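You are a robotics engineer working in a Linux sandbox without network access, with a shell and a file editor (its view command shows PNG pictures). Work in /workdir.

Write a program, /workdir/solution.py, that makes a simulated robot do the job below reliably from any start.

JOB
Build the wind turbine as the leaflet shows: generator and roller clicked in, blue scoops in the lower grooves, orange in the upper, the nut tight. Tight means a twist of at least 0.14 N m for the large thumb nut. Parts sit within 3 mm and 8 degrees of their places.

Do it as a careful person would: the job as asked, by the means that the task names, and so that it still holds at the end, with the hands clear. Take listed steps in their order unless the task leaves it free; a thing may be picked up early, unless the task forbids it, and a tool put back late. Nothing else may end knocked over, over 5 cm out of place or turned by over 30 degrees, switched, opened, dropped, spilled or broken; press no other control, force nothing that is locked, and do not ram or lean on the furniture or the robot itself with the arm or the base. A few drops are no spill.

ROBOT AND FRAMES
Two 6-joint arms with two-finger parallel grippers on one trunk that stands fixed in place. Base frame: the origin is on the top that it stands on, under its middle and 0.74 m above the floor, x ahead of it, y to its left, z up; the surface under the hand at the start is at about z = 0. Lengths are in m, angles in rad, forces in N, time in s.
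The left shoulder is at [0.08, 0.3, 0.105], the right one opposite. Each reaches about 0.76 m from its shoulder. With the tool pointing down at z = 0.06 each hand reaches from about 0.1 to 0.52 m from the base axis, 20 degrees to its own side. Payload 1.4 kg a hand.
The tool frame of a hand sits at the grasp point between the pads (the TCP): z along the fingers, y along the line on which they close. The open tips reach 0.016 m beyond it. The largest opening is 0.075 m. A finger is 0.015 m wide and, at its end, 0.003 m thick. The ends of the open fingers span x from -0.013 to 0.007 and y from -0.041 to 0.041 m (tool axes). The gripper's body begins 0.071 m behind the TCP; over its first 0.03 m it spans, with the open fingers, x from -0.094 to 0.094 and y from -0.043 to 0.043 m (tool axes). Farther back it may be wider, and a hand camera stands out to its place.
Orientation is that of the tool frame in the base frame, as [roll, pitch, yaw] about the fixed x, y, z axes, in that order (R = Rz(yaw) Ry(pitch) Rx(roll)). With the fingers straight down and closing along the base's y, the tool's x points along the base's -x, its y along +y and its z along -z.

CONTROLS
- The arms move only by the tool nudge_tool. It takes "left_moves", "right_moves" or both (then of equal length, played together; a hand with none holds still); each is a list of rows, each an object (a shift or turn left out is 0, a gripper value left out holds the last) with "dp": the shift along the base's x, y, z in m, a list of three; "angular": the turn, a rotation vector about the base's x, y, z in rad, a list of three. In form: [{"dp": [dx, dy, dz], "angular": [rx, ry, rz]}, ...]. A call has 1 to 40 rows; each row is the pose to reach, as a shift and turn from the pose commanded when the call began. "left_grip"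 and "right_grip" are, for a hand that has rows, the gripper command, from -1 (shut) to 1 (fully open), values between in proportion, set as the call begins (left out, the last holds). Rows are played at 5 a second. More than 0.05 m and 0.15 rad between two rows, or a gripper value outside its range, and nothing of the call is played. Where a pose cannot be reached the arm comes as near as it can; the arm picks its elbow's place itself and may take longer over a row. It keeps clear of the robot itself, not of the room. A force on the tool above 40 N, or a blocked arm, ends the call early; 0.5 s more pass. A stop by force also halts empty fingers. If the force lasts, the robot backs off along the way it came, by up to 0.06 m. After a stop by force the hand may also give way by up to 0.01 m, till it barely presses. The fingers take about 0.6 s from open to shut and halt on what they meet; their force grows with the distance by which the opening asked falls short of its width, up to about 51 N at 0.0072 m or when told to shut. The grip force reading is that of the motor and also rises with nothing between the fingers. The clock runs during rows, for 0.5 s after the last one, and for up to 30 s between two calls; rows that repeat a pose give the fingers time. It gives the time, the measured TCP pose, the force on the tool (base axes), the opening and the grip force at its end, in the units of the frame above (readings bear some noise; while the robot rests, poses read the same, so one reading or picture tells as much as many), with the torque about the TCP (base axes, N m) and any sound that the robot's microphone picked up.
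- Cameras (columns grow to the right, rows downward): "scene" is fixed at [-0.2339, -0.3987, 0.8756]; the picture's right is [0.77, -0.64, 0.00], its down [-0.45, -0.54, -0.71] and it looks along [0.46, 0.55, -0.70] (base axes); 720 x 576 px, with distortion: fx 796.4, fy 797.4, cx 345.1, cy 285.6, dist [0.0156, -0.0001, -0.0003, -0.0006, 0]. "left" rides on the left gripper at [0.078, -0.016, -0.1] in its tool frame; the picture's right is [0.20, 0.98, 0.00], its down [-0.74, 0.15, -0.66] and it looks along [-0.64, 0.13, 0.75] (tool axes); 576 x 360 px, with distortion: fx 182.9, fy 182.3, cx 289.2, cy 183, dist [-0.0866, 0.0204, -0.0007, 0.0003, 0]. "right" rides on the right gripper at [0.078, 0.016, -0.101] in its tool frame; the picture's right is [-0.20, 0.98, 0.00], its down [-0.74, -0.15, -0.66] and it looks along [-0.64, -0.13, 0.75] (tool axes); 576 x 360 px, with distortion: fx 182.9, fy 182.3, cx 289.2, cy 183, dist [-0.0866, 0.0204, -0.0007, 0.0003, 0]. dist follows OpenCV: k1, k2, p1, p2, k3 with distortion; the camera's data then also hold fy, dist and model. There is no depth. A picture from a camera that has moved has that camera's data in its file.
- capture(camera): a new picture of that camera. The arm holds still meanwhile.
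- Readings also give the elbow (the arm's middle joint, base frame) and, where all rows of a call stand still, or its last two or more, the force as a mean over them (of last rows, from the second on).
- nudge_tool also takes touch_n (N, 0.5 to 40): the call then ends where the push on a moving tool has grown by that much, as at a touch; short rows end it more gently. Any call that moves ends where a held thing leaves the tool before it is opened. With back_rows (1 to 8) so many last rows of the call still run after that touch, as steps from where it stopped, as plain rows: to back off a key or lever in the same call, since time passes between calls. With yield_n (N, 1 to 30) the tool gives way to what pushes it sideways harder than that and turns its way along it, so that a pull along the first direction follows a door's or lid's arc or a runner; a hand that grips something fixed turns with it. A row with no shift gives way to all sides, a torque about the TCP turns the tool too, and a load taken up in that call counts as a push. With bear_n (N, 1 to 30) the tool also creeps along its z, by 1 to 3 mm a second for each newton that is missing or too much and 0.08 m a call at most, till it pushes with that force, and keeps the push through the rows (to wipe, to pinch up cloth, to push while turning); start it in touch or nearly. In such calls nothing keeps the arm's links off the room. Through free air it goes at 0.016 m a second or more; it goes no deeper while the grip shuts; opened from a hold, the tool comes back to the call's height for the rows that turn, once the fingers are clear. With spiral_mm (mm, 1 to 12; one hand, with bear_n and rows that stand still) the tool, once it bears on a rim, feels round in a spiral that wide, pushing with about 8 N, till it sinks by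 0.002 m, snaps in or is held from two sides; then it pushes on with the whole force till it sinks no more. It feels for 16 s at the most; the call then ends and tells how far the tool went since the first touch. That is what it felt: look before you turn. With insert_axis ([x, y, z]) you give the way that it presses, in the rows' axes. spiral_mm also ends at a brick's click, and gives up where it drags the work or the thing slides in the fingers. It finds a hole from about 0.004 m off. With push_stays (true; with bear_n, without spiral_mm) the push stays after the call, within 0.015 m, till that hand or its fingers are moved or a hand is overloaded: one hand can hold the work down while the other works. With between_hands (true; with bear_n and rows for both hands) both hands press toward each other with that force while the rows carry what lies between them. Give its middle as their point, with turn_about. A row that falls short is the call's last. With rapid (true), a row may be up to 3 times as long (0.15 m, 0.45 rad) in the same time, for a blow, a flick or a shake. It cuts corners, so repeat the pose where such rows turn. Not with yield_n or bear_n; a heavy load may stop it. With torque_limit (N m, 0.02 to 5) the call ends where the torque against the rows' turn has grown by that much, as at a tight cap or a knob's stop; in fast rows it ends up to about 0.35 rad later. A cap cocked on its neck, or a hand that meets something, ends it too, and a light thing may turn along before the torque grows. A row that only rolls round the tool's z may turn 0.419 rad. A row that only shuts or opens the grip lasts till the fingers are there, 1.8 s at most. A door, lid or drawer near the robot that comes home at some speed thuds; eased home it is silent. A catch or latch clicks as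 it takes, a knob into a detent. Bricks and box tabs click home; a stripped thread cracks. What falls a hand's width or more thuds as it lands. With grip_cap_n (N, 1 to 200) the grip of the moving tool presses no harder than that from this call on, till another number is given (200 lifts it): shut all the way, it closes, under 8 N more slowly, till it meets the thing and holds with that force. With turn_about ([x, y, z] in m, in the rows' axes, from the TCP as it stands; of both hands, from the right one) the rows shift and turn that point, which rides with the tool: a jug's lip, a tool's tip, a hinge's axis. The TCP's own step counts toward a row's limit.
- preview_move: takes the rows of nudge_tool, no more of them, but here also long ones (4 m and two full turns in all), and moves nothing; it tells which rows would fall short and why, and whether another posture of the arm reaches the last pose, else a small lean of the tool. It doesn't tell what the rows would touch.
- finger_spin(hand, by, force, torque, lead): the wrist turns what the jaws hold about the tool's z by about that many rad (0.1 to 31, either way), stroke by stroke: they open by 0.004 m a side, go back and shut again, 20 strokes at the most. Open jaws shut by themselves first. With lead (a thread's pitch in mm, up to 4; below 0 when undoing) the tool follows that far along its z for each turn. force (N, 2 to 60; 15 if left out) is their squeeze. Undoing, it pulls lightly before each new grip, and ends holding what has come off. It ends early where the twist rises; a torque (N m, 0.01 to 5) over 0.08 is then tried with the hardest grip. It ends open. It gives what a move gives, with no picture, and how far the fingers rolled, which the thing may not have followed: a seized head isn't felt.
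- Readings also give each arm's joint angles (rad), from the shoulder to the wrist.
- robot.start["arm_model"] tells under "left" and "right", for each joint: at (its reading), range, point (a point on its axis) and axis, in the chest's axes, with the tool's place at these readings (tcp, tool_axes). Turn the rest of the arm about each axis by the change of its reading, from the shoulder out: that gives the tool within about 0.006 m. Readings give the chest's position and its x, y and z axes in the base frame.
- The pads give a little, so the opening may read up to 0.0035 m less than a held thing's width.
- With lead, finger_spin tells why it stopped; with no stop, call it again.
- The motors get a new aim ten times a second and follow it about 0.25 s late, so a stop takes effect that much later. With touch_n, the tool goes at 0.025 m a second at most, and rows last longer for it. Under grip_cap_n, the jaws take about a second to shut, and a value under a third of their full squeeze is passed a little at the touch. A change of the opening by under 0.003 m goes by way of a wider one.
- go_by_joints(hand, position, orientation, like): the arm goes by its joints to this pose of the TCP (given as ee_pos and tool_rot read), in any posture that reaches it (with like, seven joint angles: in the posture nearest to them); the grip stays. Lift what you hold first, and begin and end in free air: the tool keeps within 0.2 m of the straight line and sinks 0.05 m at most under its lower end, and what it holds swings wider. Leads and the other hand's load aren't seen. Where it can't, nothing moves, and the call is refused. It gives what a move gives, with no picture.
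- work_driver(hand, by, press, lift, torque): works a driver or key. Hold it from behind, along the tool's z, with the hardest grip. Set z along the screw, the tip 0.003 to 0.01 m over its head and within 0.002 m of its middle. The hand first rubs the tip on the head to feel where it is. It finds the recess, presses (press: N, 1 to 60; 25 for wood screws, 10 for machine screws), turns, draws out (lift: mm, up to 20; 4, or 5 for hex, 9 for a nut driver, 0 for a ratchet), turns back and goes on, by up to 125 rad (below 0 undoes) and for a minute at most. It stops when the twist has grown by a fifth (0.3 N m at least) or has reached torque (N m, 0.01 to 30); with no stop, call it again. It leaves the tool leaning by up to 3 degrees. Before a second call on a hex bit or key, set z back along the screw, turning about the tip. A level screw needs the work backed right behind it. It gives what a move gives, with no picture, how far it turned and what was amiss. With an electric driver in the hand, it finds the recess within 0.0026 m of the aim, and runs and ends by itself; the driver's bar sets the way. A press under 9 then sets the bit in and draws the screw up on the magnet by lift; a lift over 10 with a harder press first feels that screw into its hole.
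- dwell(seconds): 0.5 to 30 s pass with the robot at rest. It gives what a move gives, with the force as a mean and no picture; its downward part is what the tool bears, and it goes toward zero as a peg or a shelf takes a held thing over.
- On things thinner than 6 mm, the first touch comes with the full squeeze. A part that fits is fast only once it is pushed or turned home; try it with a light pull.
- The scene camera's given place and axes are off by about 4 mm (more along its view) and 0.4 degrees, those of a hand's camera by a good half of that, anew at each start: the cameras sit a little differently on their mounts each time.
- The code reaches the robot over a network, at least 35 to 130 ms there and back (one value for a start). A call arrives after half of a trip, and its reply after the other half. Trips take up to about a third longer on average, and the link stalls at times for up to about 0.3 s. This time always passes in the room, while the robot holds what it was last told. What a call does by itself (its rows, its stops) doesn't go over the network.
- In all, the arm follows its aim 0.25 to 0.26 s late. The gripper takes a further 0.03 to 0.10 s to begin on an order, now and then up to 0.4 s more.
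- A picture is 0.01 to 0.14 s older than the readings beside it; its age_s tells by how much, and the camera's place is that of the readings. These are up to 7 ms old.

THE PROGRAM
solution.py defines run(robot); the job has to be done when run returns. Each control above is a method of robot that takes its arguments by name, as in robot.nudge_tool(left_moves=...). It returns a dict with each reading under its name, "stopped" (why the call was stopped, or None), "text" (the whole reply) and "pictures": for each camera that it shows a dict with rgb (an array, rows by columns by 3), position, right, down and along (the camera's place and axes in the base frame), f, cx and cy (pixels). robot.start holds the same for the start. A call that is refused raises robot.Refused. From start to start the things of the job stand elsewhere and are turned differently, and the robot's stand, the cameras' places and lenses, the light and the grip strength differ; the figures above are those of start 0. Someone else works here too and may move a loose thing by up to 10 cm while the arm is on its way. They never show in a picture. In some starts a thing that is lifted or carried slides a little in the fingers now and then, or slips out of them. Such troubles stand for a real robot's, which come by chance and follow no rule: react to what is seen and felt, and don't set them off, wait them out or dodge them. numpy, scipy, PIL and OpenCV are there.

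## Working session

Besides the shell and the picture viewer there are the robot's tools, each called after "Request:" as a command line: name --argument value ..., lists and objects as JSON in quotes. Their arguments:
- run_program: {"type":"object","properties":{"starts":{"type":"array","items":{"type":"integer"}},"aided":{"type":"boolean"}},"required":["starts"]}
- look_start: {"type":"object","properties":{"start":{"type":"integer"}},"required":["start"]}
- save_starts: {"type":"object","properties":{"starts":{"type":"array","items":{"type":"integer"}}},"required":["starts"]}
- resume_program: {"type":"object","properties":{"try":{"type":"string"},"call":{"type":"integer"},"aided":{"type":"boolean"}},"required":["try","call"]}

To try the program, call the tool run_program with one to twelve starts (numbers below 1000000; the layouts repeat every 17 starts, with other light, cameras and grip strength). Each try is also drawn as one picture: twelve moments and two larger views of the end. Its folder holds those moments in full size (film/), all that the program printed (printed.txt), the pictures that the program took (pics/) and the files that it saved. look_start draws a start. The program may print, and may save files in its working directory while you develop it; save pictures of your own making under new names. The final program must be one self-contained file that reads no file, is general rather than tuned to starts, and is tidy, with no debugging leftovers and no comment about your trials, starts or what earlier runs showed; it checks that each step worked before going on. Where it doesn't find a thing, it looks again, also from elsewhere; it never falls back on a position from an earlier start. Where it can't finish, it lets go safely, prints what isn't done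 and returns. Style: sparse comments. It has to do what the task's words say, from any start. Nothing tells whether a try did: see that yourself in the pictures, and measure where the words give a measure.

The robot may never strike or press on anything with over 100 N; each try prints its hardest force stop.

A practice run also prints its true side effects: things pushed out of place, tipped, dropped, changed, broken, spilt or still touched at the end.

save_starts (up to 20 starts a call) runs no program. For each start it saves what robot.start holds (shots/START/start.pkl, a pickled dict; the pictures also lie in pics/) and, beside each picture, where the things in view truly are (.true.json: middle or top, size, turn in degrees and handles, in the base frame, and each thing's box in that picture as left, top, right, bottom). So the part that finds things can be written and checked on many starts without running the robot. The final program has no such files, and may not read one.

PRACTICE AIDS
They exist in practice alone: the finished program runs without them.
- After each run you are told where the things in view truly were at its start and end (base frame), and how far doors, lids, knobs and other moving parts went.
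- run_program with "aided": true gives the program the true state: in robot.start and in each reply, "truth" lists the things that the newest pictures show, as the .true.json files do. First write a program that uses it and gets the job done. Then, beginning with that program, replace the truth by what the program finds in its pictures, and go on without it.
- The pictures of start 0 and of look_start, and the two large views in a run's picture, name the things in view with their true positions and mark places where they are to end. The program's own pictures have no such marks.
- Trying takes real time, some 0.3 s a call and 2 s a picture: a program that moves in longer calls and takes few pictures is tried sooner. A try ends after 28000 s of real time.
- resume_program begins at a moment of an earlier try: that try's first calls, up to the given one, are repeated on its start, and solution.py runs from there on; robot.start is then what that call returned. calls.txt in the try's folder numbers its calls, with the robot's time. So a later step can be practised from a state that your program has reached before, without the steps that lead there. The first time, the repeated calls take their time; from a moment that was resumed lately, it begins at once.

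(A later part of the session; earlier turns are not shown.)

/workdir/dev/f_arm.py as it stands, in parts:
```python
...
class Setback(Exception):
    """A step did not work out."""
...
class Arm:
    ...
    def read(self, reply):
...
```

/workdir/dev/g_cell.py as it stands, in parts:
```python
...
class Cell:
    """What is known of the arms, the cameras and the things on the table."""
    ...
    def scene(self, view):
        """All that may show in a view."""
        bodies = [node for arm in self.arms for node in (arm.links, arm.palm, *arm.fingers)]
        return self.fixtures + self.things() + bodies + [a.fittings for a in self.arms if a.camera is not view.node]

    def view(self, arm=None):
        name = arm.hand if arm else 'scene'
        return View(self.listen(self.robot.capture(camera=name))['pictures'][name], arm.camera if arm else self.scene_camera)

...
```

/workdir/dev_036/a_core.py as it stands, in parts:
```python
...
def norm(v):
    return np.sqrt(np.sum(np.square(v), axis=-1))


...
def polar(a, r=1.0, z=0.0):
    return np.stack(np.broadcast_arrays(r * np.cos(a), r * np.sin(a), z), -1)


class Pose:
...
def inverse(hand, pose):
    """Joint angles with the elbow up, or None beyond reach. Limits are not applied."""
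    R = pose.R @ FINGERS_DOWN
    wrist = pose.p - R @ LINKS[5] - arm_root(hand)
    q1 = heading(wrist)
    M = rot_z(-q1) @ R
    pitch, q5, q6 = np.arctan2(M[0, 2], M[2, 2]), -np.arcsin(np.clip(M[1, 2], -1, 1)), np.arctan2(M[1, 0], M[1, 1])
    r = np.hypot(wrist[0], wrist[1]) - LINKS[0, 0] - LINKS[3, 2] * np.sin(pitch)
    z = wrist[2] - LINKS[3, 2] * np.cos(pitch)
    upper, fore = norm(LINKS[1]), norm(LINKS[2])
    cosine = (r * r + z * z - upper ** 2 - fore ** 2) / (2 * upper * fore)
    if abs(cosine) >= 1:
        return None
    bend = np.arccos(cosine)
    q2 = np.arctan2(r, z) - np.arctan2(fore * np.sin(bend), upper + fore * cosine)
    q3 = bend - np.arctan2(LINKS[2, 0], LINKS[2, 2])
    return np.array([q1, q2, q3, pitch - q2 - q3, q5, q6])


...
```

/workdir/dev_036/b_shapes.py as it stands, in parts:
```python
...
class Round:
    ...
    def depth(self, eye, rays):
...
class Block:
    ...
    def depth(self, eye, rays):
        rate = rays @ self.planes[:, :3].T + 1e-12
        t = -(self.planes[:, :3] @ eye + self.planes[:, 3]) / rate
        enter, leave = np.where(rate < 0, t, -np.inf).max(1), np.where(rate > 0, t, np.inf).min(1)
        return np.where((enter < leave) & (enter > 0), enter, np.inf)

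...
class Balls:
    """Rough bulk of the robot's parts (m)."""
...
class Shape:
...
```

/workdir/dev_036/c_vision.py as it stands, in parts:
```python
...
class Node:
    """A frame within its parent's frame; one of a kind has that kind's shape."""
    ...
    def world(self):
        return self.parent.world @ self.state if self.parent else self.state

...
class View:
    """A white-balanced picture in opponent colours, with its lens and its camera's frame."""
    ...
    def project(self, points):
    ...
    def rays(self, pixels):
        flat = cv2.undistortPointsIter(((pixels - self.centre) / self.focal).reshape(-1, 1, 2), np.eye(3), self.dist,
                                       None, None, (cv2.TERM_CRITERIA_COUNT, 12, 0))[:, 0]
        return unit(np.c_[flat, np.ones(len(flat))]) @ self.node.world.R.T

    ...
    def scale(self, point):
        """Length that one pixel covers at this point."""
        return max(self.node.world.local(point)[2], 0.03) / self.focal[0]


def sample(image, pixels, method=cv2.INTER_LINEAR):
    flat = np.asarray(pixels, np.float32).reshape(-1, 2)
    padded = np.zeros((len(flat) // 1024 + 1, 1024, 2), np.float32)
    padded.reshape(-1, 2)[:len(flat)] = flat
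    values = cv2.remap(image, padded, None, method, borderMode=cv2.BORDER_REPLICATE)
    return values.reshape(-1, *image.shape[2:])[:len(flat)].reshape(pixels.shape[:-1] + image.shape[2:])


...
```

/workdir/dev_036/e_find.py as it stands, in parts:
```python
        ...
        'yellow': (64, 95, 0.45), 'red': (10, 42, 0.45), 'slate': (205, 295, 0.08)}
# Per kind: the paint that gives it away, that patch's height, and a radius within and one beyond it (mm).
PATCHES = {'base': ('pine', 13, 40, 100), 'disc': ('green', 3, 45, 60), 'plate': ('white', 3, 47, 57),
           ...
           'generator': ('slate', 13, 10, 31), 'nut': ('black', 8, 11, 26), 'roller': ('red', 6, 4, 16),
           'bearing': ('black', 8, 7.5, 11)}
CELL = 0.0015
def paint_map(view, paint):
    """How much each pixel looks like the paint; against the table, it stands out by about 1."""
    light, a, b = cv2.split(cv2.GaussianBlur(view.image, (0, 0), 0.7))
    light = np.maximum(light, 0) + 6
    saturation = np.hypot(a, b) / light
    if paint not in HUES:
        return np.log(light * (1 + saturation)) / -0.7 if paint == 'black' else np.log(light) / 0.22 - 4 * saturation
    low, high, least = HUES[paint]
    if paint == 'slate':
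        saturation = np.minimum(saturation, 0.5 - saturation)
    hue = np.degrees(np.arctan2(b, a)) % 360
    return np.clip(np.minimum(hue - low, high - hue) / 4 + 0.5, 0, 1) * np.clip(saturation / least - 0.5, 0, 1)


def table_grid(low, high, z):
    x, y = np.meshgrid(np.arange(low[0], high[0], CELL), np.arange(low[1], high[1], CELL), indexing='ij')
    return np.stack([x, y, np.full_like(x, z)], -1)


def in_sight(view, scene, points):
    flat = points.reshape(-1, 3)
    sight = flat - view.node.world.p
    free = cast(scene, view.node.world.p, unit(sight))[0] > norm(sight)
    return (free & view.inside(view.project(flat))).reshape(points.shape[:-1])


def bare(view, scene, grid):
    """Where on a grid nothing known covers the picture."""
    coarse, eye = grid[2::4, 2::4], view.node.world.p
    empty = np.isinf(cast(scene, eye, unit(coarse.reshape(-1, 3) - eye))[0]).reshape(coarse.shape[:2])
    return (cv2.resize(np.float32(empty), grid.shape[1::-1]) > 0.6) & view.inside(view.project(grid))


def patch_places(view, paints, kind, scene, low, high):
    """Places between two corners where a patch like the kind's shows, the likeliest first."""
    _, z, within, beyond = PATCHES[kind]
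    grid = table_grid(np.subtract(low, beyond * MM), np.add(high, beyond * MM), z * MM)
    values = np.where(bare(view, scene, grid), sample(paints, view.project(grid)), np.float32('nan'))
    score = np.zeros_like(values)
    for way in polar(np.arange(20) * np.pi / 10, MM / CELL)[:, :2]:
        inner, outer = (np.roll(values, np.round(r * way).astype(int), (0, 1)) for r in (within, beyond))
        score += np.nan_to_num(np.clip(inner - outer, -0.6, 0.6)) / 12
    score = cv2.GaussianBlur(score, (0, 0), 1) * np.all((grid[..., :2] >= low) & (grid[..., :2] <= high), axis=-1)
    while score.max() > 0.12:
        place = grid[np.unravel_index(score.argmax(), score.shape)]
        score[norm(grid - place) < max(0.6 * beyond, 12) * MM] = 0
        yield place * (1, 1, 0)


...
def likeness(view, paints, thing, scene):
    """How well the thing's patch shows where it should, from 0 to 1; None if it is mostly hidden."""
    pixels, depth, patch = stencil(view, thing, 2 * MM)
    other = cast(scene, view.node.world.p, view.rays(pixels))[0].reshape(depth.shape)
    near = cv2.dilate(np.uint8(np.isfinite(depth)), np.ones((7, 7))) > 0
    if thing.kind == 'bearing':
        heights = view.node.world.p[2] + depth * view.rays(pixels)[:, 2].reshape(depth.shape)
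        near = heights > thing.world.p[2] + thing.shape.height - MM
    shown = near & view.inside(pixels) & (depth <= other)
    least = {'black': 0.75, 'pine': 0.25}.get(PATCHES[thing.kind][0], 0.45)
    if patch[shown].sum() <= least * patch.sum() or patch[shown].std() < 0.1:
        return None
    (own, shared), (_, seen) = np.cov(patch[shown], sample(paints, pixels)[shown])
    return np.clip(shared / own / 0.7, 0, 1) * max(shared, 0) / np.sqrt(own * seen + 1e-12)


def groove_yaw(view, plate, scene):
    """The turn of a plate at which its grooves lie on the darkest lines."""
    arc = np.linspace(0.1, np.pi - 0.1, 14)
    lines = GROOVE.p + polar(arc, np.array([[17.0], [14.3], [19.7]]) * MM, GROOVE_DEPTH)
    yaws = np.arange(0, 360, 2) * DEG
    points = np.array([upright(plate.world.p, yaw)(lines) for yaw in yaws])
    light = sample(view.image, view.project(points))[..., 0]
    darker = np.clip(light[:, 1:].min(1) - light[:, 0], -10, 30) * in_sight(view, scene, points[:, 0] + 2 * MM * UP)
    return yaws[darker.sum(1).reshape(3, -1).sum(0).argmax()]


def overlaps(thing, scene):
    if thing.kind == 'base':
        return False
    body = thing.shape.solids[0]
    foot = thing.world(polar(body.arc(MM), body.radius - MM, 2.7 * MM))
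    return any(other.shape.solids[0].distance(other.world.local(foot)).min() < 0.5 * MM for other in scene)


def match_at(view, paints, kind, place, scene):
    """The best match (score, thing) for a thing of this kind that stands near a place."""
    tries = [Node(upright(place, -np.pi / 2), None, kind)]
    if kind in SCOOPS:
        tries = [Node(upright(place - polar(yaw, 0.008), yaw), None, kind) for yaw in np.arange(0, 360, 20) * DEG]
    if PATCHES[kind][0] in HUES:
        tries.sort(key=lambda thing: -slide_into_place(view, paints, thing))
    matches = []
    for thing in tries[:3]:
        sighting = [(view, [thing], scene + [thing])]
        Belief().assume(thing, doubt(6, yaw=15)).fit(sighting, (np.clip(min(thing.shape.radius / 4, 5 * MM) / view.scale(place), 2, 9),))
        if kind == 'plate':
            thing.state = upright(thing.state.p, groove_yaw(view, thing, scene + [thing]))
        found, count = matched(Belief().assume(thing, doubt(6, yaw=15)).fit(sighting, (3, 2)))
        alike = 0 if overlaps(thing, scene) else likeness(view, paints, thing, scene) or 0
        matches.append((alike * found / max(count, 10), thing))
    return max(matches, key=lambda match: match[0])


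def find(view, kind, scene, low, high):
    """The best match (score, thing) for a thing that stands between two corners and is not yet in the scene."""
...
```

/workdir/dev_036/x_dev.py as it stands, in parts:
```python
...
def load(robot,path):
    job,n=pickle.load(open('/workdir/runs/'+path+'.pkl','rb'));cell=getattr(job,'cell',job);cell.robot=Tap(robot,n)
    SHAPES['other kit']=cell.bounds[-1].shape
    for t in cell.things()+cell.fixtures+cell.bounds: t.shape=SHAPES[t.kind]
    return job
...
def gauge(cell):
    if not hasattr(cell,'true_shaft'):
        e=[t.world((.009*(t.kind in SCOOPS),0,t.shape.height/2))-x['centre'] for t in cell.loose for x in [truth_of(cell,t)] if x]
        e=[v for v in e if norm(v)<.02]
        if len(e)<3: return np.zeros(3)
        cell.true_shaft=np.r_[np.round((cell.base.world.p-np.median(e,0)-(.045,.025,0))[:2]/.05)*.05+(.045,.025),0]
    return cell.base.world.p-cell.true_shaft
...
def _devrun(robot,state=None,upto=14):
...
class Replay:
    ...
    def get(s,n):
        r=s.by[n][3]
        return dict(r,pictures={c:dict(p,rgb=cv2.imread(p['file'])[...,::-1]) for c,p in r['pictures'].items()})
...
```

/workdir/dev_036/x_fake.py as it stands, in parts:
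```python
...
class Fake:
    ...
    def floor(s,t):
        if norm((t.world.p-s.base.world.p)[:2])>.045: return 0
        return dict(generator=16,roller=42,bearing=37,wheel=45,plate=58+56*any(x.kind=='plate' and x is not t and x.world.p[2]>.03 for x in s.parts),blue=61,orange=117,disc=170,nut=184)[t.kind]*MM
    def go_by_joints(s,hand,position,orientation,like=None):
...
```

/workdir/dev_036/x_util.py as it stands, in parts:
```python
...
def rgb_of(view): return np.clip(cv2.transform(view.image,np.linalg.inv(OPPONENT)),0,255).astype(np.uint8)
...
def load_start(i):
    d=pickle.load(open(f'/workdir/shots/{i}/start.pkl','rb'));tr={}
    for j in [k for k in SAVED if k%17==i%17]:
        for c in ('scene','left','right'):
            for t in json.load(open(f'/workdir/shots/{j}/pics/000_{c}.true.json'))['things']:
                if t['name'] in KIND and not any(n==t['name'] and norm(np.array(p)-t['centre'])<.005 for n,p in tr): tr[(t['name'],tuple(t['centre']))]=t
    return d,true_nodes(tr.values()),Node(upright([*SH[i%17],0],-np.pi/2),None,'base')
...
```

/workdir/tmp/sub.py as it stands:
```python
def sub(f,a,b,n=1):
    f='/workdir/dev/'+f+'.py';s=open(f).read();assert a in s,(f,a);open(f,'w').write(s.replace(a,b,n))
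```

View /workdir/tmp/a.png

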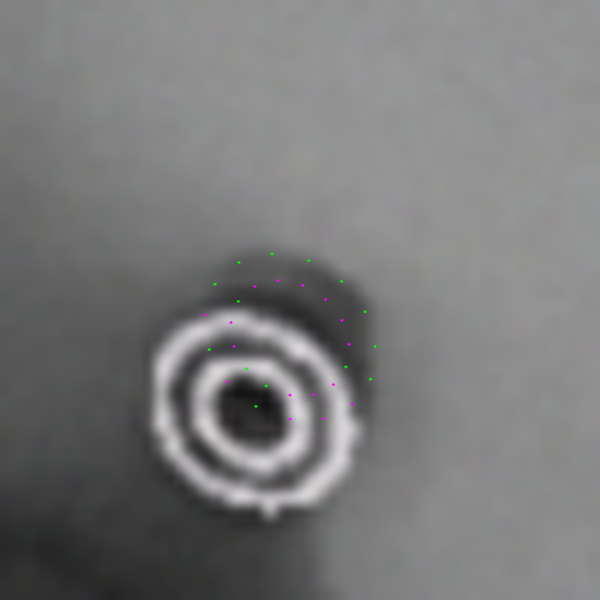

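```bash
cd /workdir/tmp/f && mkdir -p ../views && sed -i 's#/workdir/dev'"'"'#/workdir/dev_036'"'"'#' ../../dev_036/x_util.py && cat > ../mkviews.py <<'E'
import sys,os;sys.path.insert(0,'/workdir/dev_036');os.chdir('/workdir/tmp/f')
from x_dev import *
import x_dev,io,contextlib
Cell.update=x_dev._update
x_dev.save=lambda *a:None
_s=Cell.seek
def seek(self,view):
    _s(self,view);rp=self.robot.r
    for n in (rp.n,rp.n-1,rp.n-2):
        p=rp.by[n][3]['pictures'];c='scene' if view.node is self.scene_camera else view.node.parent.hand
        if c in p: break
    sc=[(t.kind,t.world.p,t.world.R,None if t.kind else (t.shape.solids[0].centres,t.shape.solids[0].radii),t in self.loose) for t in self.scene(view)]
    OUT.append(dict(n=n,cam=c,pic=p[c],eye=(view.node.world.p,view.node.world.R),tool=view.node.parent and view.node.parent.world.p,scene=sc,gauge=gauge(self)))
Cell.seek=seek
for run in sys.argv[1:]:
    OUT=[];r=Replay(run);r.by={n:e for n,e in r.by.items() if n<260}
    try:
        with contextlib.redirect_stdout(io.StringIO()): x_dev._devrun(r)
    except EOFError as e: print(run,e,len(OUT),flush=True)
    pickle.dump(OUT,open(f'/workdir/tmp/views/{run}.pkl','wb'))
E
(timeout 570 python3 ../mkviews.py 036_start{1,3,7,8,9,10} > ../o1.txt 2>&1 & timeout 570 python3 ../mkviews.py 036_start{11,12,13,14,15,16} > ../o2.txt 2>&1; wait); cat ../o1.txt ../o2.txt
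```

```text
036_start1 replay ends at 260 go_by_joints 61
036_start3 replay ends at 260 capture 70
036_start7 replay ends at 260 go_by_joints 61
036_start8 replay ends at 260 nudge_tool 60
036_start9 replay ends at 260 go_by_joints 78
036_start11 replay ends at 260 go_by_joints 57
036_start12 replay ends at 260 capture 62
036_start14 replay ends at 260 go_by_joints 95
036_start15 replay ends at 260 nudge_tool 60
036_start16 replay ends at 260 go_by_joints 61
```

```bash
cd /workdir/tmp/f && cat > ../t41.py <<'E'
import sys,os;sys.path.insert(0,'/workdir/dev');os.chdir('/workdir/tmp/f')
from x_dev import *
import glob
def thaw(d):
    par=Node(Pose(d['tool'])) if d['tool'] is not None else None
    eye=Pose(*d['eye']);v=View(dict(d['pic'],rgb=cv2.imread(d['pic']['file'])[...,::-1]),Node(par.world.inv()@eye if par else eye,par));sc=[]
    for k,p,R,b,loose in d['scene']:
        t=Node(Pose(p,R),None,k);t.loose=loose
        if b: t.shape=Shape(Balls(*b))
        sc.append(t)
    return v,sc
def bounds(d,sc):
    base=[t for t in sc if t.kind=='base'][0]
    low, high = (-0.03, base.world.p[1] - 0.45), (0.75, base.world.p[1] + 0.48)
    if d['tool'] is not None: low, high = np.maximum(low, d['tool'][:2] - 0.3), np.minimum(high, d['tool'][:2] + 0.3)
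    return low,high
if __name__=='__main__':
  kind=os.environ.get('K','bearing')
  for i in sys.argv[1:]:
    D=pickle.load(open(f'/workdir/tmp/views/036_start{i}.pkl','rb'));tp=[p for p in load_start(int(i))[1] if p.kind==kind][0].world.p
    res={'s':[],'h':[]};fp=[]
    for d in D:
        v,sc=thaw(d);low,high=bounds(d,sc);own=[t for t in sc if t.kind==kind]
        if own and not own[0].loose: break
        p=own[0].world.p if own else tp+d['gauge'];sc=[t for t in sc if t.kind!=kind]
        vis=in_sight(v,sc,p+polar(np.arange(8.),.009,.009)).mean()>.7 and np.all(p[:2]>low) and np.all(p[:2]<high)
        s,t=find(v,kind,sc,low,high)
        ok=t is not None and norm(t.world.p-p)<.005
        if vis or ok: res['s' if d['cam']=='scene' else 'h'].append(f'{min(int(s*10),9)}' if ok else '-')
        if not ok and s>.3: fp.append((d['n'],d['cam'][0],round(s,2),*(t.world.p[:2]*1e3).round().tolist()))
    print(i,'scene',''.join(res['s']),'hand',''.join(res['h']),fp,flush=True)
E
cat > ../par.sh <<'E'
(timeout 570 python3 /workdir/tmp/$1 1 3 7 8 9 10 > /workdir/tmp/o1.txt 2>&1 & timeout 570 python3 /workdir/tmp/$1 11 12 13 14 15 16 > /workdir/tmp/o2.txt 2>&1; wait); cat /workdir/tmp/o1.txt /workdir/tmp/o2.txt | sed 's/np.float64//g'
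E
bash ../par.sh t41.py
```

```text
1 scene 67777766765 hand 77------64 [(55, 'l', (0.34), 500.0, -263.0), (65, 'l', (0.42), 471.0, -182.0)]
3 scene 777777666777777 hand 4--- [(35, 'r', (0.39), 418.0, -422.0), (90, 'l', (0.55), 385.0, -151.0), (93, 'l', (0.31), 384.0, -145.0), (100, 'l', (0.42), 388.0, -148.0), (129, 'l', (0.35), 326.0, -319.0), (130, 's', (0.38), 374.0, -244.0)]
7 scene 76666766666- hand 74888888-778----- [(85, 'l', (0.32), 400.0, -84.0), (88, 'l', (0.32), 400.0, -84.0), (108, 'l', (0.32), 400.0, -84.0)]
8 scene 4777777777 hand --6- [(10, 'l', (0.38), 474.0, -130.0), (16, 'l', (0.44), 412.0, -185.0), (102, 'l', (0.39), 451.0, -97.0)]
9 scene 74435544444544446665454- hand --8864 [(16, 'l', (0.36), 184.0, -55.0), (19, 'l', (0.32), 183.0, -56.0), (31, 'l', (0.48), 324.0, -322.0), (103, 'r', (0.48), 518.0, -339.0), (115, 'r', (0.5), 516.0, -317.0), (136, 'l', (0.31), 331.0, -245.0), (162, 's', (0.36), 263.0, -310.0)]
10 scene 5 hand ----- [(10, 'l', (0.31), 264.0, -177.0), (18, 's', (0.46), 721.0, 594.0), (22, 'l', (0.54), 319.0, -296.0), (34, 'l', (0.52), 414.0, -242.0), (80, 'l', (0.51), 458.0, -232.0), (83, 'l', (0.63), 458.0, -227.0), (89, 'l', (0.55), 459.0, -230.0), (91, 'l', (0.5), 360.0, -300.0), (102, 'l', (0.57), 360.0, -297.0), (105, 'l', (0.38), 412.0, -322.0), (108, 'l', (0.32), 321.0, -236.0)]
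11 scene 888887888888- hand 7554-- [(16, 'l', (0.56), 367.0, -188.0), (19, 'l', (0.47), 516.0, -186.0), (22, 'l', (0.47), 512.0, -181.0), (30, 'l', (0.52), 514.0, -183.0), (59, 'l', (0.44), 366.0, -232.0), (62, 'l', (0.49), 363.0, -230.0), (68, 'l', (0.44), 366.0, -232.0), (99, 'l', (0.4), 299.0, -199.0), (100, 's', (0.34), 247.0, 162.0)]
12 scene 778787877877 hand -888588852 [(88, 'l', (0.45), 446.0, -186.0), (91, 'l', (0.53), 447.0, -184.0)]
13 scene 76767766767 hand 76-----785 [(55, 'l', (0.35), 466.0, -181.0), (67, 'l', (0.39), 466.0, -182.0), (72, 'l', (0.33), 496.0, -97.0)]
14 scene  hand -365-- [(22, 'l', (0.5), 200.0, -270.0), (60, 'l', (0.5), 278.0, -269.0), (161, 'l', (0.49), 464.0, -227.0), (164, 'l', (0.38), 229.0, -314.0)]
15 scene 888888888 hand -6-7665--- [(9, 's', (0.32), 330.0, -139.0), (103, 's', (0.32), 330.0, -140.0)]
16 scene 77777 hand 7887- [(56, 'l', (0.39), 312.0, 86.0), (59, 'l', (0.48), 309.0, 86.0)]
```

```bash
cd /workdir/tmp/f && cat > ../t42.py <<'E'
import sys;sys.path.insert(0,'/workdir/tmp')
from t41 import *
T=[]
for i in (1,3,7,8,9,10,11,12,13,14,15,16):
    D=pickle.load(open(f'/workdir/tmp/views/036_start{i}.pkl','rb'));tp=[p for p in load_start(int(i))[1] if p.kind=='bearing'][0].world.p;ns=0;row=[]
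    for d in D:
        v,sc=thaw(d);low,high=bounds(d,sc);own=[t for t in sc if t.kind=='bearing']
        if own and not own[0].loose: break
        p=own[0].world.p if own else tp+d['gauge'];sc=[t for t in sc if t.kind not in('bearing','trunk')]
        vis=in_sight(v,sc,p+polar(np.arange(8.),.009,.009)).mean()>.7 and np.all(p[:2]>low) and np.all(p[:2]<high)
        if not vis: continue
        ns+=d['cam']=='scene'
        if d['cam']=='scene' and ns not in(1,5): continue
        g=np.stack([*np.meshgrid(np.linspace(-.02,.02,100),np.linspace(-.02,.02,100)),np.full((100,100),.008)],-1)+p*(1,1,0)
        im=sample(rgb_of(v),v.project(g),cv2.INTER_CUBIC).copy();cv2.putText(im,f"{i}{d['cam'][0]}{d['n']} {v.scale(p)*1e3:.1f}",(1,10),0,.35,(255,255,0));row.append(im)
    T+=row[:14]
while len(T)%14: T.append(T[0]*0)
cv2.imwrite('/workdir/tmp/a.png',np.vstack([np.hstack(T[i:i+14]) for i in range(0,len(T),14)])[...,::-1])
E
python3 ../t42.py
```

```text
(no output)
```

View /workdir/tmp/a.png

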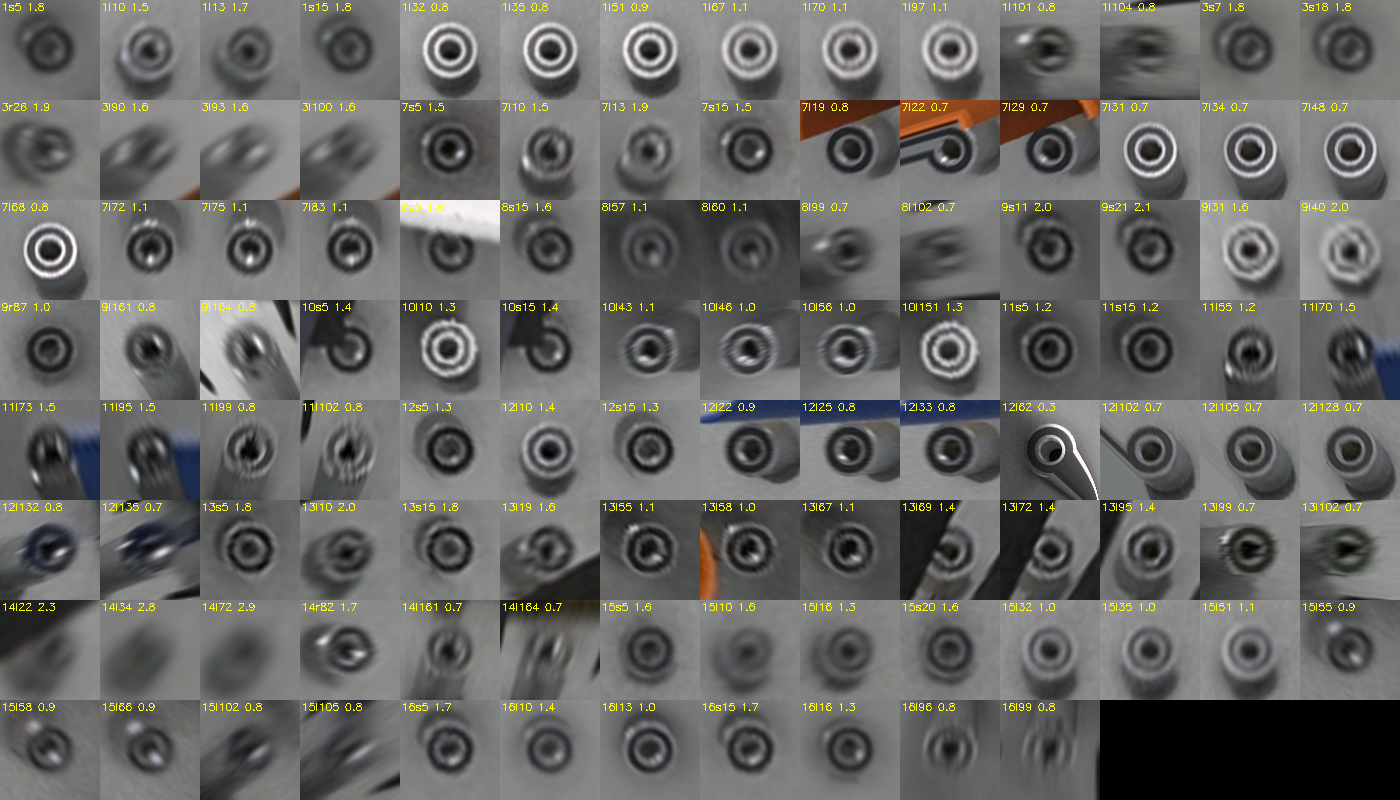

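```bash
cd /workdir/tmp/f && cat > ../t43.py <<'E'
import sys;sys.path.insert(0,'/workdir/tmp')
import t41
from t41 import *
def places(view,paints,scene,low,high):
    grid = table_grid(np.subtract(low, 11 * MM), np.add(high, 11 * MM), 8 * MM)
    values = np.where(bare(view, scene, grid), sample(paints, view.project(grid)), np.float32('nan'))
    score = np.zeros_like(values)
    for way in polar(np.arange(20) * np.pi / 10, MM / CELL)[:, :2]:
        a,b,c = (np.roll(values, np.round(r * way).astype(int), (0, 1)) for r in (5.2,7.7,10.4))
        score += np.nan_to_num(np.clip(b - np.maximum(a,c), -0.15, 0.15)) / 3
    score*=np.all((grid[..., :2] >= low) & (grid[..., :2] <= high), axis=-1)
    while score.max() > 0.03:
        place = grid[np.unravel_index(score.argmax(), score.shape)]
        score[norm(grid - place) < 12 * MM] = 0
        yield place * (1, 1, 0)
def ring(view,paints,p,scene):
    c=p+np.array([(x,y,8) for x in np.arange(-1.5,1.6,.5) for y in np.arange(-1.5,1.6,.5)])*MM
    pts=c[:,None,None]+polar(np.arange(24)*np.pi/12,np.array([[5.2],[7.7],[10.4]])*MM)
    L=sample(paints,view.project(pts),cv2.INTER_CUBIC);vis=in_sight(view,scene,pts[24,1])
    s=(np.clip((L[:,1]-np.maximum(L[:,0],L[:,2]))/.08,-1,1)*vis).mean(1)
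    return s.max(),c[s.argmax()]*(1,1,0)
def find(view,kind,scene,low,high):
    l=np.maximum(view.image[...,0],0)+6;paints=np.log(l)/-.7;best=(0,None)
    for k,p in enumerate(itertools.islice(places(view,paints,scene,low,high),30)):
        s,q=ring(view,paints,p,scene)
        if s>best[0]: best=(s,Node(Pose(q),None,kind))
    return best
exec(open('/workdir/tmp/t41.py').read().split("if __name__=='__main__':")[1].join(['if 1:','']))
E
bash ../par.sh t43.py
```

```text
1 scene 99999999999 hand 859999993- [(19, 'l', np.float32(0.35), 250.0, -219.0), (30, 'l', np.float32(0.32), 248.0, -220.0), (65, 'l', np.float32(0.32), 482.0, -217.0), (102, 's', np.float32(0.43), 524.0, -230.0)]
3 scene 999999999999999 hand 34---6 [(5, 's', np.float32(0.47), 321.0, -350.0), (32, 'r', np.float32(0.41), 364.0, -343.0), (33, 's', np.float32(0.5), 323.0, -353.0), (35, 'r', np.float32(0.44), 431.0, -418.0), (52, 'r', np.float32(0.3), 189.0, 79.0), (56, 'l', np.float32(0.39), 161.0, 82.0), (102, 'l', np.float32(0.38), 296.0, 88.0), (130, 's', np.float32(0.38), 470.0, -384.0)]
7 scene 999999999996 hand 8597999999999998- []
8 scene 6999999999 hand 993-- [(13, 'l', np.float32(0.32), 304.0, 246.0), (19, 'l', np.float32(0.3), 272.0, 241.0), (58, 's', np.float32(0.55), 467.0, -179.0), (100, 's', np.float32(0.58), 467.0, -179.0)]
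9 scene 999999999999999999999999 hand 96954 [(16, 'l', np.float32(0.3), 207.0, 198.0), (19, 'l', np.float32(0.33), 50.0, -138.0), (49, 'l', np.float32(0.33), 207.0, 198.0), (52, 'l', np.float32(0.33), 189.0, -24.0), (84, 'r', np.float32(0.34), 477.0, -319.0), (90, 'r', np.float32(0.51), 378.0, -314.0), (93, 'r', np.float32(0.52), 379.0, -317.0), (101, 'r', np.float32(0.43), 378.0, -315.0), (103, 'r', np.float32(0.32), 510.0, -305.0), (115, 'r', np.float32(0.34), 188.0, 23.0), (119, 'l', np.float32(0.31), 282.0, -369.0)]
10 scene 345555555555555555555555- hand 99999 [(5, 's', np.float32(0.5), 466.0, -252.0), (9, 's', np.float32(0.46), 467.0, -252.0), (34, 'l', np.float32(0.33), 9.0, -68.0), (83, 'l', np.float32(0.31), 419.0, -42.0), (89, 'l', np.float32(0.36), 318.0, -277.0), (105, 'l', np.float32(0.36), 259.0, -0.0), (108, 'l', np.float32(0.3), 192.0, -254.0), (115, 'l', np.float32(0.43), 405.0, -245.0), (120, 'l', np.float32(0.35), 192.0, 85.0), (148, 'l', np.float32(0.4), 190.0, 189.0), (159, 's', np.float32(0.54), 39.0, 71.0)]
11 scene 9999999999996 hand 8--45- [(13, 'l', np.float32(0.34), 244.0, 346.0), (19, 'l', np.float32(0.32), 333.0, -175.0), (32, 'l', np.float32(0.43), 215.0, -32.0), (35, 'l', np.float32(0.48), 382.0, 243.0), (51, 'l', np.float32(0.31), 323.0, 363.0), (59, 'l', np.float32(0.32), 274.0, -262.0), (68, 'l', np.float32(0.33), 384.0, -240.0), (73, 'l', np.float32(0.45), 379.0, 241.0)]
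12 scene 999999999999 hand 99994855399985 [(55, 'l', np.float32(0.37), 206.0, -87.0), (60, 's', np.float32(0.32), -27.0, 48.0), (88, 'l', np.float32(0.35), 185.0, 1.0), (100, 'l', np.float32(0.38), 428.0, -205.0)]
13 scene 99999999999 hand 6999967896 [(13, 'l', np.float32(0.41), 395.0, 66.0), (16, 'l', np.float32(0.33), 22.0, -79.0), (22, 'l', np.float32(0.31), 224.0, 145.0), (100, 's', np.float32(0.49), 527.0, -229.0)]
14 scene  hand ---73- [(5, 's', np.float32(0.32), 235.0, 73.0), (7, 's', np.float32(0.38), 411.0, -283.0), (9, 's', np.float32(0.4), 411.0, -283.0), (12, 's', np.float32(0.36), 412.0, -284.0), (15, 's', np.float32(0.32), 413.0, -286.0), (16, 'l', np.float32(0.39), 417.0, 210.0), (18, 's', np.float32(0.34), 414.0, -286.0), (21, 's', np.float32(0.3), 413.0, -286.0), (22, 'l', np.float32(0.33), 235.0, 49.0), (24, 's', np.float32(0.31), 706.0, -173.0), (25, 'l', np.float32(0.32), 428.0, 71.0), (27, 's', np.float32(0.38), 413.0, -285.0), (30, 's', np.float32(0.46), 414.0, -286.0), (31, 'l', np.float32(0.38), 226.0, 58.0), (33, 's', np.float32(0.33), 414.0, -286.0), (34, 'l', np.float32(0.35), 429.0, 72.0), (36, 's', np.float32(0.38), 414.0, -287.0), (42, 's', np.float32(0.41), 413.0, -286.0), (44, 's', np.float32(0.34), 413.0, -286.0), (47, 's', np.float32(0.34), 414.0, -286.0), (48, 'l', np.float32(0.32), 222.0, 43.0), (53, 's', np.float32(0.35), 413.0, -287.0), (54, 'l', np.float32(0.43), 417.0, 211.0), (56, 's', np.float32(0.34), 430.0, -262.0), (59, 's', np.float32(0.43), 413.0, -286.0), (62, 's', np.float32(0.36), 413.0, -286.0), (63, 'l', np.float32(0.32), 374.0, 280.0), (65, 's', np.float32(0.45), 413.0, -286.0), (68, 's', np.float32(0.36), 413.0, -286.0), (69, 'l', np.float32(0.36), 224.0, 56.0), (71, 's', np.float32(0.45), 324.0, -309.0), (72, 'l', np.float32(0.31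), 18.0, -64.0), (74, 's', np.float32(0.32), 430.0, -263.0), (77, 's', np.float32(0.34), 414.0, -287.0), (87, 's', np.float32(0.42), 414.0, -286.0), (99, 's', np.float32(0.37), 414.0, -286.0), (118, 's', np.float32(0.37), 241.0, 72.0), (122, 's', np.float32(0.42), 414.0, -286.0), (135, 's', np.float32(0.36), 211.0, 48.0), (157, 'l', np.float32(0.45), 84.0, -15.0), (158, 's', np.float32(0.42), 283.0, -289.0), (162, 's', np.float32(0.41), 414.0, -286.0)]
15 scene 999999999 hand -99998783- [(9, 's', np.float32(0.63), 328.0, -114.0), (13, 'l', np.float32(0.4), 300.0, 330.0), (19, 'l', np.float32(0.32), 152.0, 297.0), (56, 's', np.float32(0.56), 373.0, -97.0), (68, 'l', np.float32(0.31), 481.0, 342.0), (103, 's', np.float32(0.53), 327.0, -115.0)]
16 scene 99999 hand 999444- [(20, 's', np.float32(0.53), 521.0, 74.0), (33, 's', np.float32(0.49), 521.0, 74.0), (52, 'l', np.float32(0.33), 440.0, 576.0), (53, 's', np.float32(0.53), 521.0, 74.0), (56, 'l', np.float32(0.36), 318.0, 82.0), (57, 's', np.float32(0.56), 521.0, 74.0), (69, 's', np.float32(0.54), 521.0, 74.0), (92, 's', np.float32(0.56), 521.0, 74.0), (97, 's', np.float32(0.57), 521.0, 74.0), (99, 'l', np.float32(0.32), 208.0, 461.0)]
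```

```bash
cd /workdir && cat tmp/sub.py && PYTHONPATH=tmp python3 - <<'E'
from sub import sub
sub('e_find',"""# Per kind: the paint that gives it away, that patch's height, and a radius within and one beyond it (mm).""","""# Per kind: the paint that gives it away, that patch's height, a radius within it and radii beyond it (mm).""")
sub('e_find',"""'bearing': ('black', 8, 7.5, 11)}""","""'bearing': ('seal', 8, 7.7, 10.4, 5.2)}""")
sub('e_find',"""    light, a, b = cv2.split(cv2.GaussianBlur""","""    if paint == 'seal':
        return np.log(np.maximum(view.image[..., 0], 0) + 6) / -0.175
    light, a, b = cv2.split(cv2.GaussianBlur""")
sub('e_find',"""    _, z, within, beyond = PATCHES[kind]
""","""    _, z, *radii = PATCHES[kind]
    beyond = max(radii)
""")
sub('e_find',"""        inner, outer = (np.roll(values, np.round(r * way).astype(int), (0, 1)) for r in (within, beyond))
        score += np.nan_to_num(np.clip(inner - outer, -0.6, 0.6)) / 12
    score = cv2.GaussianBlur(score, (0, 0), 1) * np.all((grid[..., :2] >= low) & (grid[..., :2] <= high), axis=-1)
""","""        inner, *outer = (np.roll(values, np.round(r * way).astype(int), (0, 1)) for r in radii)
        score += np.nan_to_num(np.clip(inner - np.max(outer, 0), -0.6, 0.6)) / 12
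    score = cv2.GaussianBlur(score, (0, 0), 0.3 if kind == 'bearing' else 1)
    score *= np.all((grid[..., :2] >= low) & (grid[..., :2] <= high), axis=-1)
""")
sub('e_find',"""    if thing.kind == 'bearing':
        heights = view.node.world.p[2] + depth * view.rays(pixels)[:, 2].reshape(depth.shape)
        near = heights > thing.world.p[2] + thing.shape.height - MM
""","")
sub('e_find',"""def groove_yaw(""",'''def seal_likeness(view, paints, bearing, scene):
    """How much of the bearing's seal shows darker than the steel on both its sides, from 0 to 1."""
    _, z, *radii = PATCHES['bearing']
    points = bearing.world(polar(np.arange(24) * np.pi / 12, np.c_[radii], z) * MM)
    seal, *steel = sample(paints, view.project(points), cv2.INTER_CUBIC)
    return max(np.mean(np.clip(3 * (seal - np.max(steel, 0)), -1, 1) * in_sight(view, scene, points[0])), 0) ** 2


def groove_yaw(''')
sub('e_find',"""        alike = 0 if overlaps(thing, scene) else likeness(view, paints, thing, scene) or 0
""","""        judge = seal_likeness if kind == 'bearing' else likeness
        alike = 0 if overlaps(thing, scene) else judge(view, paints, thing, scene)
""")
sub('e_find',"""from 0 to 1; None if it is mostly hidden.""","""from 0 to 1.""")
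sub('e_find',"""        return None
    (own, shared)""","""        return 0
    (own, shared)""")
E
cd tmp/f; bash ../par.sh t41.py; python3 - <<'E'
import sys;sys.path.insert(0,'/workdir/tmp')
from t32 import *
A=[]
for i in range(17):
    d,parts,base=load_start(i);P=np.array([p.world.p[:2] for p in parts]);Q=P-base.world.p[:2];A.append(np.c_[P,Q])
    print(i,len(parts),(P.min(0)*1e3).round(),(P.max(0)*1e3).round(),(Q.min(0)*1e3).round(),(Q.max(0)*1e3).round(),round(norm(Q).max()*1e3))
E
```

```text
def sub(f,a,b,n=1):
    f='/workdir/dev/'+f+'.py';s=open(f).read();assert a in s,(f,a);open(f,'w').write(s.replace(a,b,n))
1 scene 99999999999 hand 63999999-- []
3 scene 999999999999999 hand 1---2 []
7 scene 999999999993 hand 63949999999999970 []
8 scene 2999999999 hand 791-- []
9 scene 999999999999999999999999 hand 9-792- []
10 scene 11122222222222222222222222- hand 99999 []
11 scene 9999999999994 hand 50-2-- []
12 scene 999999999999 hand 9999252100119994- []
13 scene 99999999999 hand 2299934491 []
14 scene  hand ---31- []
15 scene 999999999 hand --9996450- []
16 scene 9999922 hand 99922-- []
0 14 [ 123. -178.] [501. 466.] [-222. -303.] [156. 341.] 367
1 14 [ 132. -122.] [457. 442.] [-213. -297.] [112. 267.] 361
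2 14 [148. -76.] [453. 562.] [-197. -351.] [108. 287.] 373
3 14 [  89. -263.] [484. 341.] [-206. -288.] [189. 316.] 344
4 14 [  50. -233.] [550. 373.] [-245. -308.] [255. 298.] 383
5 14 [ 150. -214.] [499. 388.] [-195. -289.] [154. 313.] 315
6 14 [ 170. -152.] [477. 463.] [-175. -327.] [132. 288.] 371
7 14 [ 147. -196.] [461. 498.] [-198. -321.] [116. 373.] 390
8 14 [ 182. -154.] [562. 584.] [-163. -379.] [217. 359.] 404
9 14 [  45. -269.] [471. 359.] [-300. -344.] [126. 284.] 371
10 14 [  43. -166.] [453. 470.] [-252. -291.] [158. 345.] 348
11 14 [ 168. -153.] [468. 508.] [-177. -328.] [123. 333.] 351
12 14 [  80. -107.] [502. 539.] [-265. -282.] [157. 364.] 370
13 14 [ 115. -136.] [500. 509.] [-230. -311.] [155. 334.] 359
14 14 [  67. -199.] [434. 364.] [-228. -324.] [139. 239.] 347
15 14 [157. -11.] [623. 545.] [-188. -286.] [278. 270.] 382
16 14 [133. 160.] [480. 743.] [-212. -315.] [135. 268.] 376
```

```bash
cd /workdir/tmp/f && cat > ../t44.py <<'E'
import sys;sys.path.insert(0,'/workdir/tmp')
from t41 import *
for i in sys.argv[1:]:
    D=pickle.load(open(f'/workdir/tmp/views/036_start{i}.pkl','rb'));TP=load_start(int(i))[1];fp=[]
    if i=='10':
        v,sc=thaw([d for d in D if d['n']==159][0]);print('phantom at pixel',2*v.project(np.array([.715,.588,.008])))
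    for d in D[3::3]:
        v,sc=thaw(d);low,high=bounds(d,sc)
        for kind in KIT:
            s,t=find(v,kind,sc,low,high)
            if s>.3 and not any(p.kind==kind and norm(p.world.p+d['gauge']-t.world.p)<.012 for p in TP): fp.append((kind[:3],d['n'],d['cam'][0],round(float(s),2),*(t.world.p[:2]*1e3).round().astype(int).tolist()))
    print(i,fp,flush=True)
E
bash ../par.sh t44.py
```

```text
1 [('blu', 15, 's', 0.31, 388, -271), ('blu', 20, 's', 0.3, 389, -271), ('blu', 56, 's', 0.32, 388, -270), ('nut', 67, 'l', 0.36, 203, -31), ('pla', 166, 'l', 0.52, 327, -165), ('whe', 253, 'l', 0.35, 291, -272), ('rol', 253, 'l', 0.71, 497, -305)]
3 [('blu', 25, 's', 0.32, 332, -422), ('blu', 43, 's', 0.32, 334, -403), ('blu', 68, 'l', 0.45, 236, -153), ('nut', 142, 'l', 0.32, 378, -247), ('nut', 183, 'l', 0.34, 377, -246), ('nut', 206, 'l', 0.35, 377, -245), ('nut', 222, 'l', 0.33, 377, -248), ('nut', 253, 'l', 0.37, 376, -247)]
7 [('blu', 15, 's', 0.45, 388, -306), ('ora', 15, 's', 0.38, 388, -265), ('rol', 15, 's', 0.38, 524, -245), ('blu', 20, 's', 0.43, 387, -305), ('ora', 20, 's', 0.44, 388, -264), ('rol', 20, 's', 0.37, 522, -244), ('blu', 122, 'l', 0.65, 147, -181), ('rol', 234, 'l', 0.34, 514, -342), ('nut', 242, 'l', 0.31, 509, -244), ('rol', 242, 'l', 0.35, 514, -341)]
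8 [('gen', 163, 'l', 0.34, 394, -269), ('nut', 163, 'l', 0.35, 36, 83), ('blu', 173, 'l', 0.41, 236, 21), ('ora', 173, 'l', 0.59, 257, 87), ('nut', 173, 'l', 0.3, 47, 72), ('nut', 246, 'l', 0.48, 401, -128), ('nut', 256, 'l', 0.3, 465, -140)]
9 [('rol', 83, 's', 0.5, 483, -385), ('rol', 93, 'r', 0.49, 524, -408), ('rol', 104, 's', 0.39, 483, -385), ('nut', 133, 'l', 0.32, 265, -164), ('rol', 162, 's', 0.33, 514, -383), ('nut', 172, 'l', 0.33, 376, -168), ('blu', 196, 'l', 0.36, 373, -150), ('rol', 201, 's', 0.39, 514, -384), ('nut', 212, 'l', 0.43, 429, -153), ('nut', 235, 'l', 0.33, 373, -161), ('rol', 240, 's', 0.33, 514, -383)]
phantom at pixel [952.93 175.54]
10 [('ora', 10, 'l', 0.58, 263, -198), ('ora', 102, 'l', 0.44, 357, -145), ('nut', 102, 'l', 0.41, 421, -334), ('rol', 102, 'l', 0.72, 441, -370), ('whe', 108, 'l', 0.39, 225, -333), ('nut', 160, 'l', 0.3, 388, -148)]
11 [('whe', 62, 'l', 0.39, 287, -280)]
12 [('rol', 15, 's', 0.31, 518, -198), ('rol', 25, 'l', 0.4, 477, -303), ('nut', 62, 'l', 0.33, 30, 66), ('nut', 102, 'l', 0.41, 211, -66), ('nut', 128, 'l', 0.4, 208, -75), ('nut', 186, 'l', 0.45, 496, 50)]
13 [('blu', 15, 's', 0.3, 393, -250), ('ora', 15, 's', 0.38, 393, -209), ('rol', 15, 's', 0.34, 529, -189), ('ora', 20, 's', 0.35, 393, -209), ('rol', 20, 's', 0.34, 529, -189), ('ora', 56, 's', 0.38, 393, -209), ('rol', 56, 's', 0.35, 529, -189), ('blu', 100, 's', 0.31, 393, -250), ('ora', 100, 's', 0.36, 393, -209), ('rol', 100, 's', 0.34, 529, -189), ('ora', 140, 'r', 0.32, 389, -192), ('rol', 140, 'r', 0.3, 482, -235)]
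14 []
15 [('nut', 10, 'l', 0.31, 470, -89), ('rol', 15, 's', 0.39, 519, -91), ('rol', 20, 's', 0.36, 519, -91), ('rol', 103, 's', 0.38, 520, -91), ('rol', 142, 's', 0.35, 522, -90), ('rol', 182, 's', 0.34, 522, -90), ('rol', 230, 's', 0.39, 522, -91)]
16 [('blu', 236, 'l', 0.41, 415, 313)]
```

```bash
cd /workdir && PYTHONPATH=tmp python3 - <<'E'
from sub import sub
sub('g_cell',"""        low, high = (-0.03, self.base.world.p[1] - 0.45), (0.75, self.base.world.p[1] + 0.48)
""","""        x, y, _ = self.base.world.p
        low, high = (-0.03, y - 0.46), (x + 0.36, y + 0.48)
""")
sub('h_plan',"""    plan = min(plans, key=lambda plan: plan.cost)
    if np.isinf(plan.cost):
        raise Setback(f'there is no way to grasp the {kind}')
    return plan
""","""    return min(plans, key=lambda plan: plan.cost)
""")
sub('i_job',"""        debug('plan', kind""","""        if np.isinf(plan.cost):
            cell.loose.remove(plan.part)
            raise Setback(f'there is no way to grasp the {kind}')
        debug('plan', kind""")
E
python3 -c "
import sys;sys.path.insert(0,'dev')
import x_dev"; rm -rf dev_037; cp -r dev dev_037
```

```text
(no output)
```

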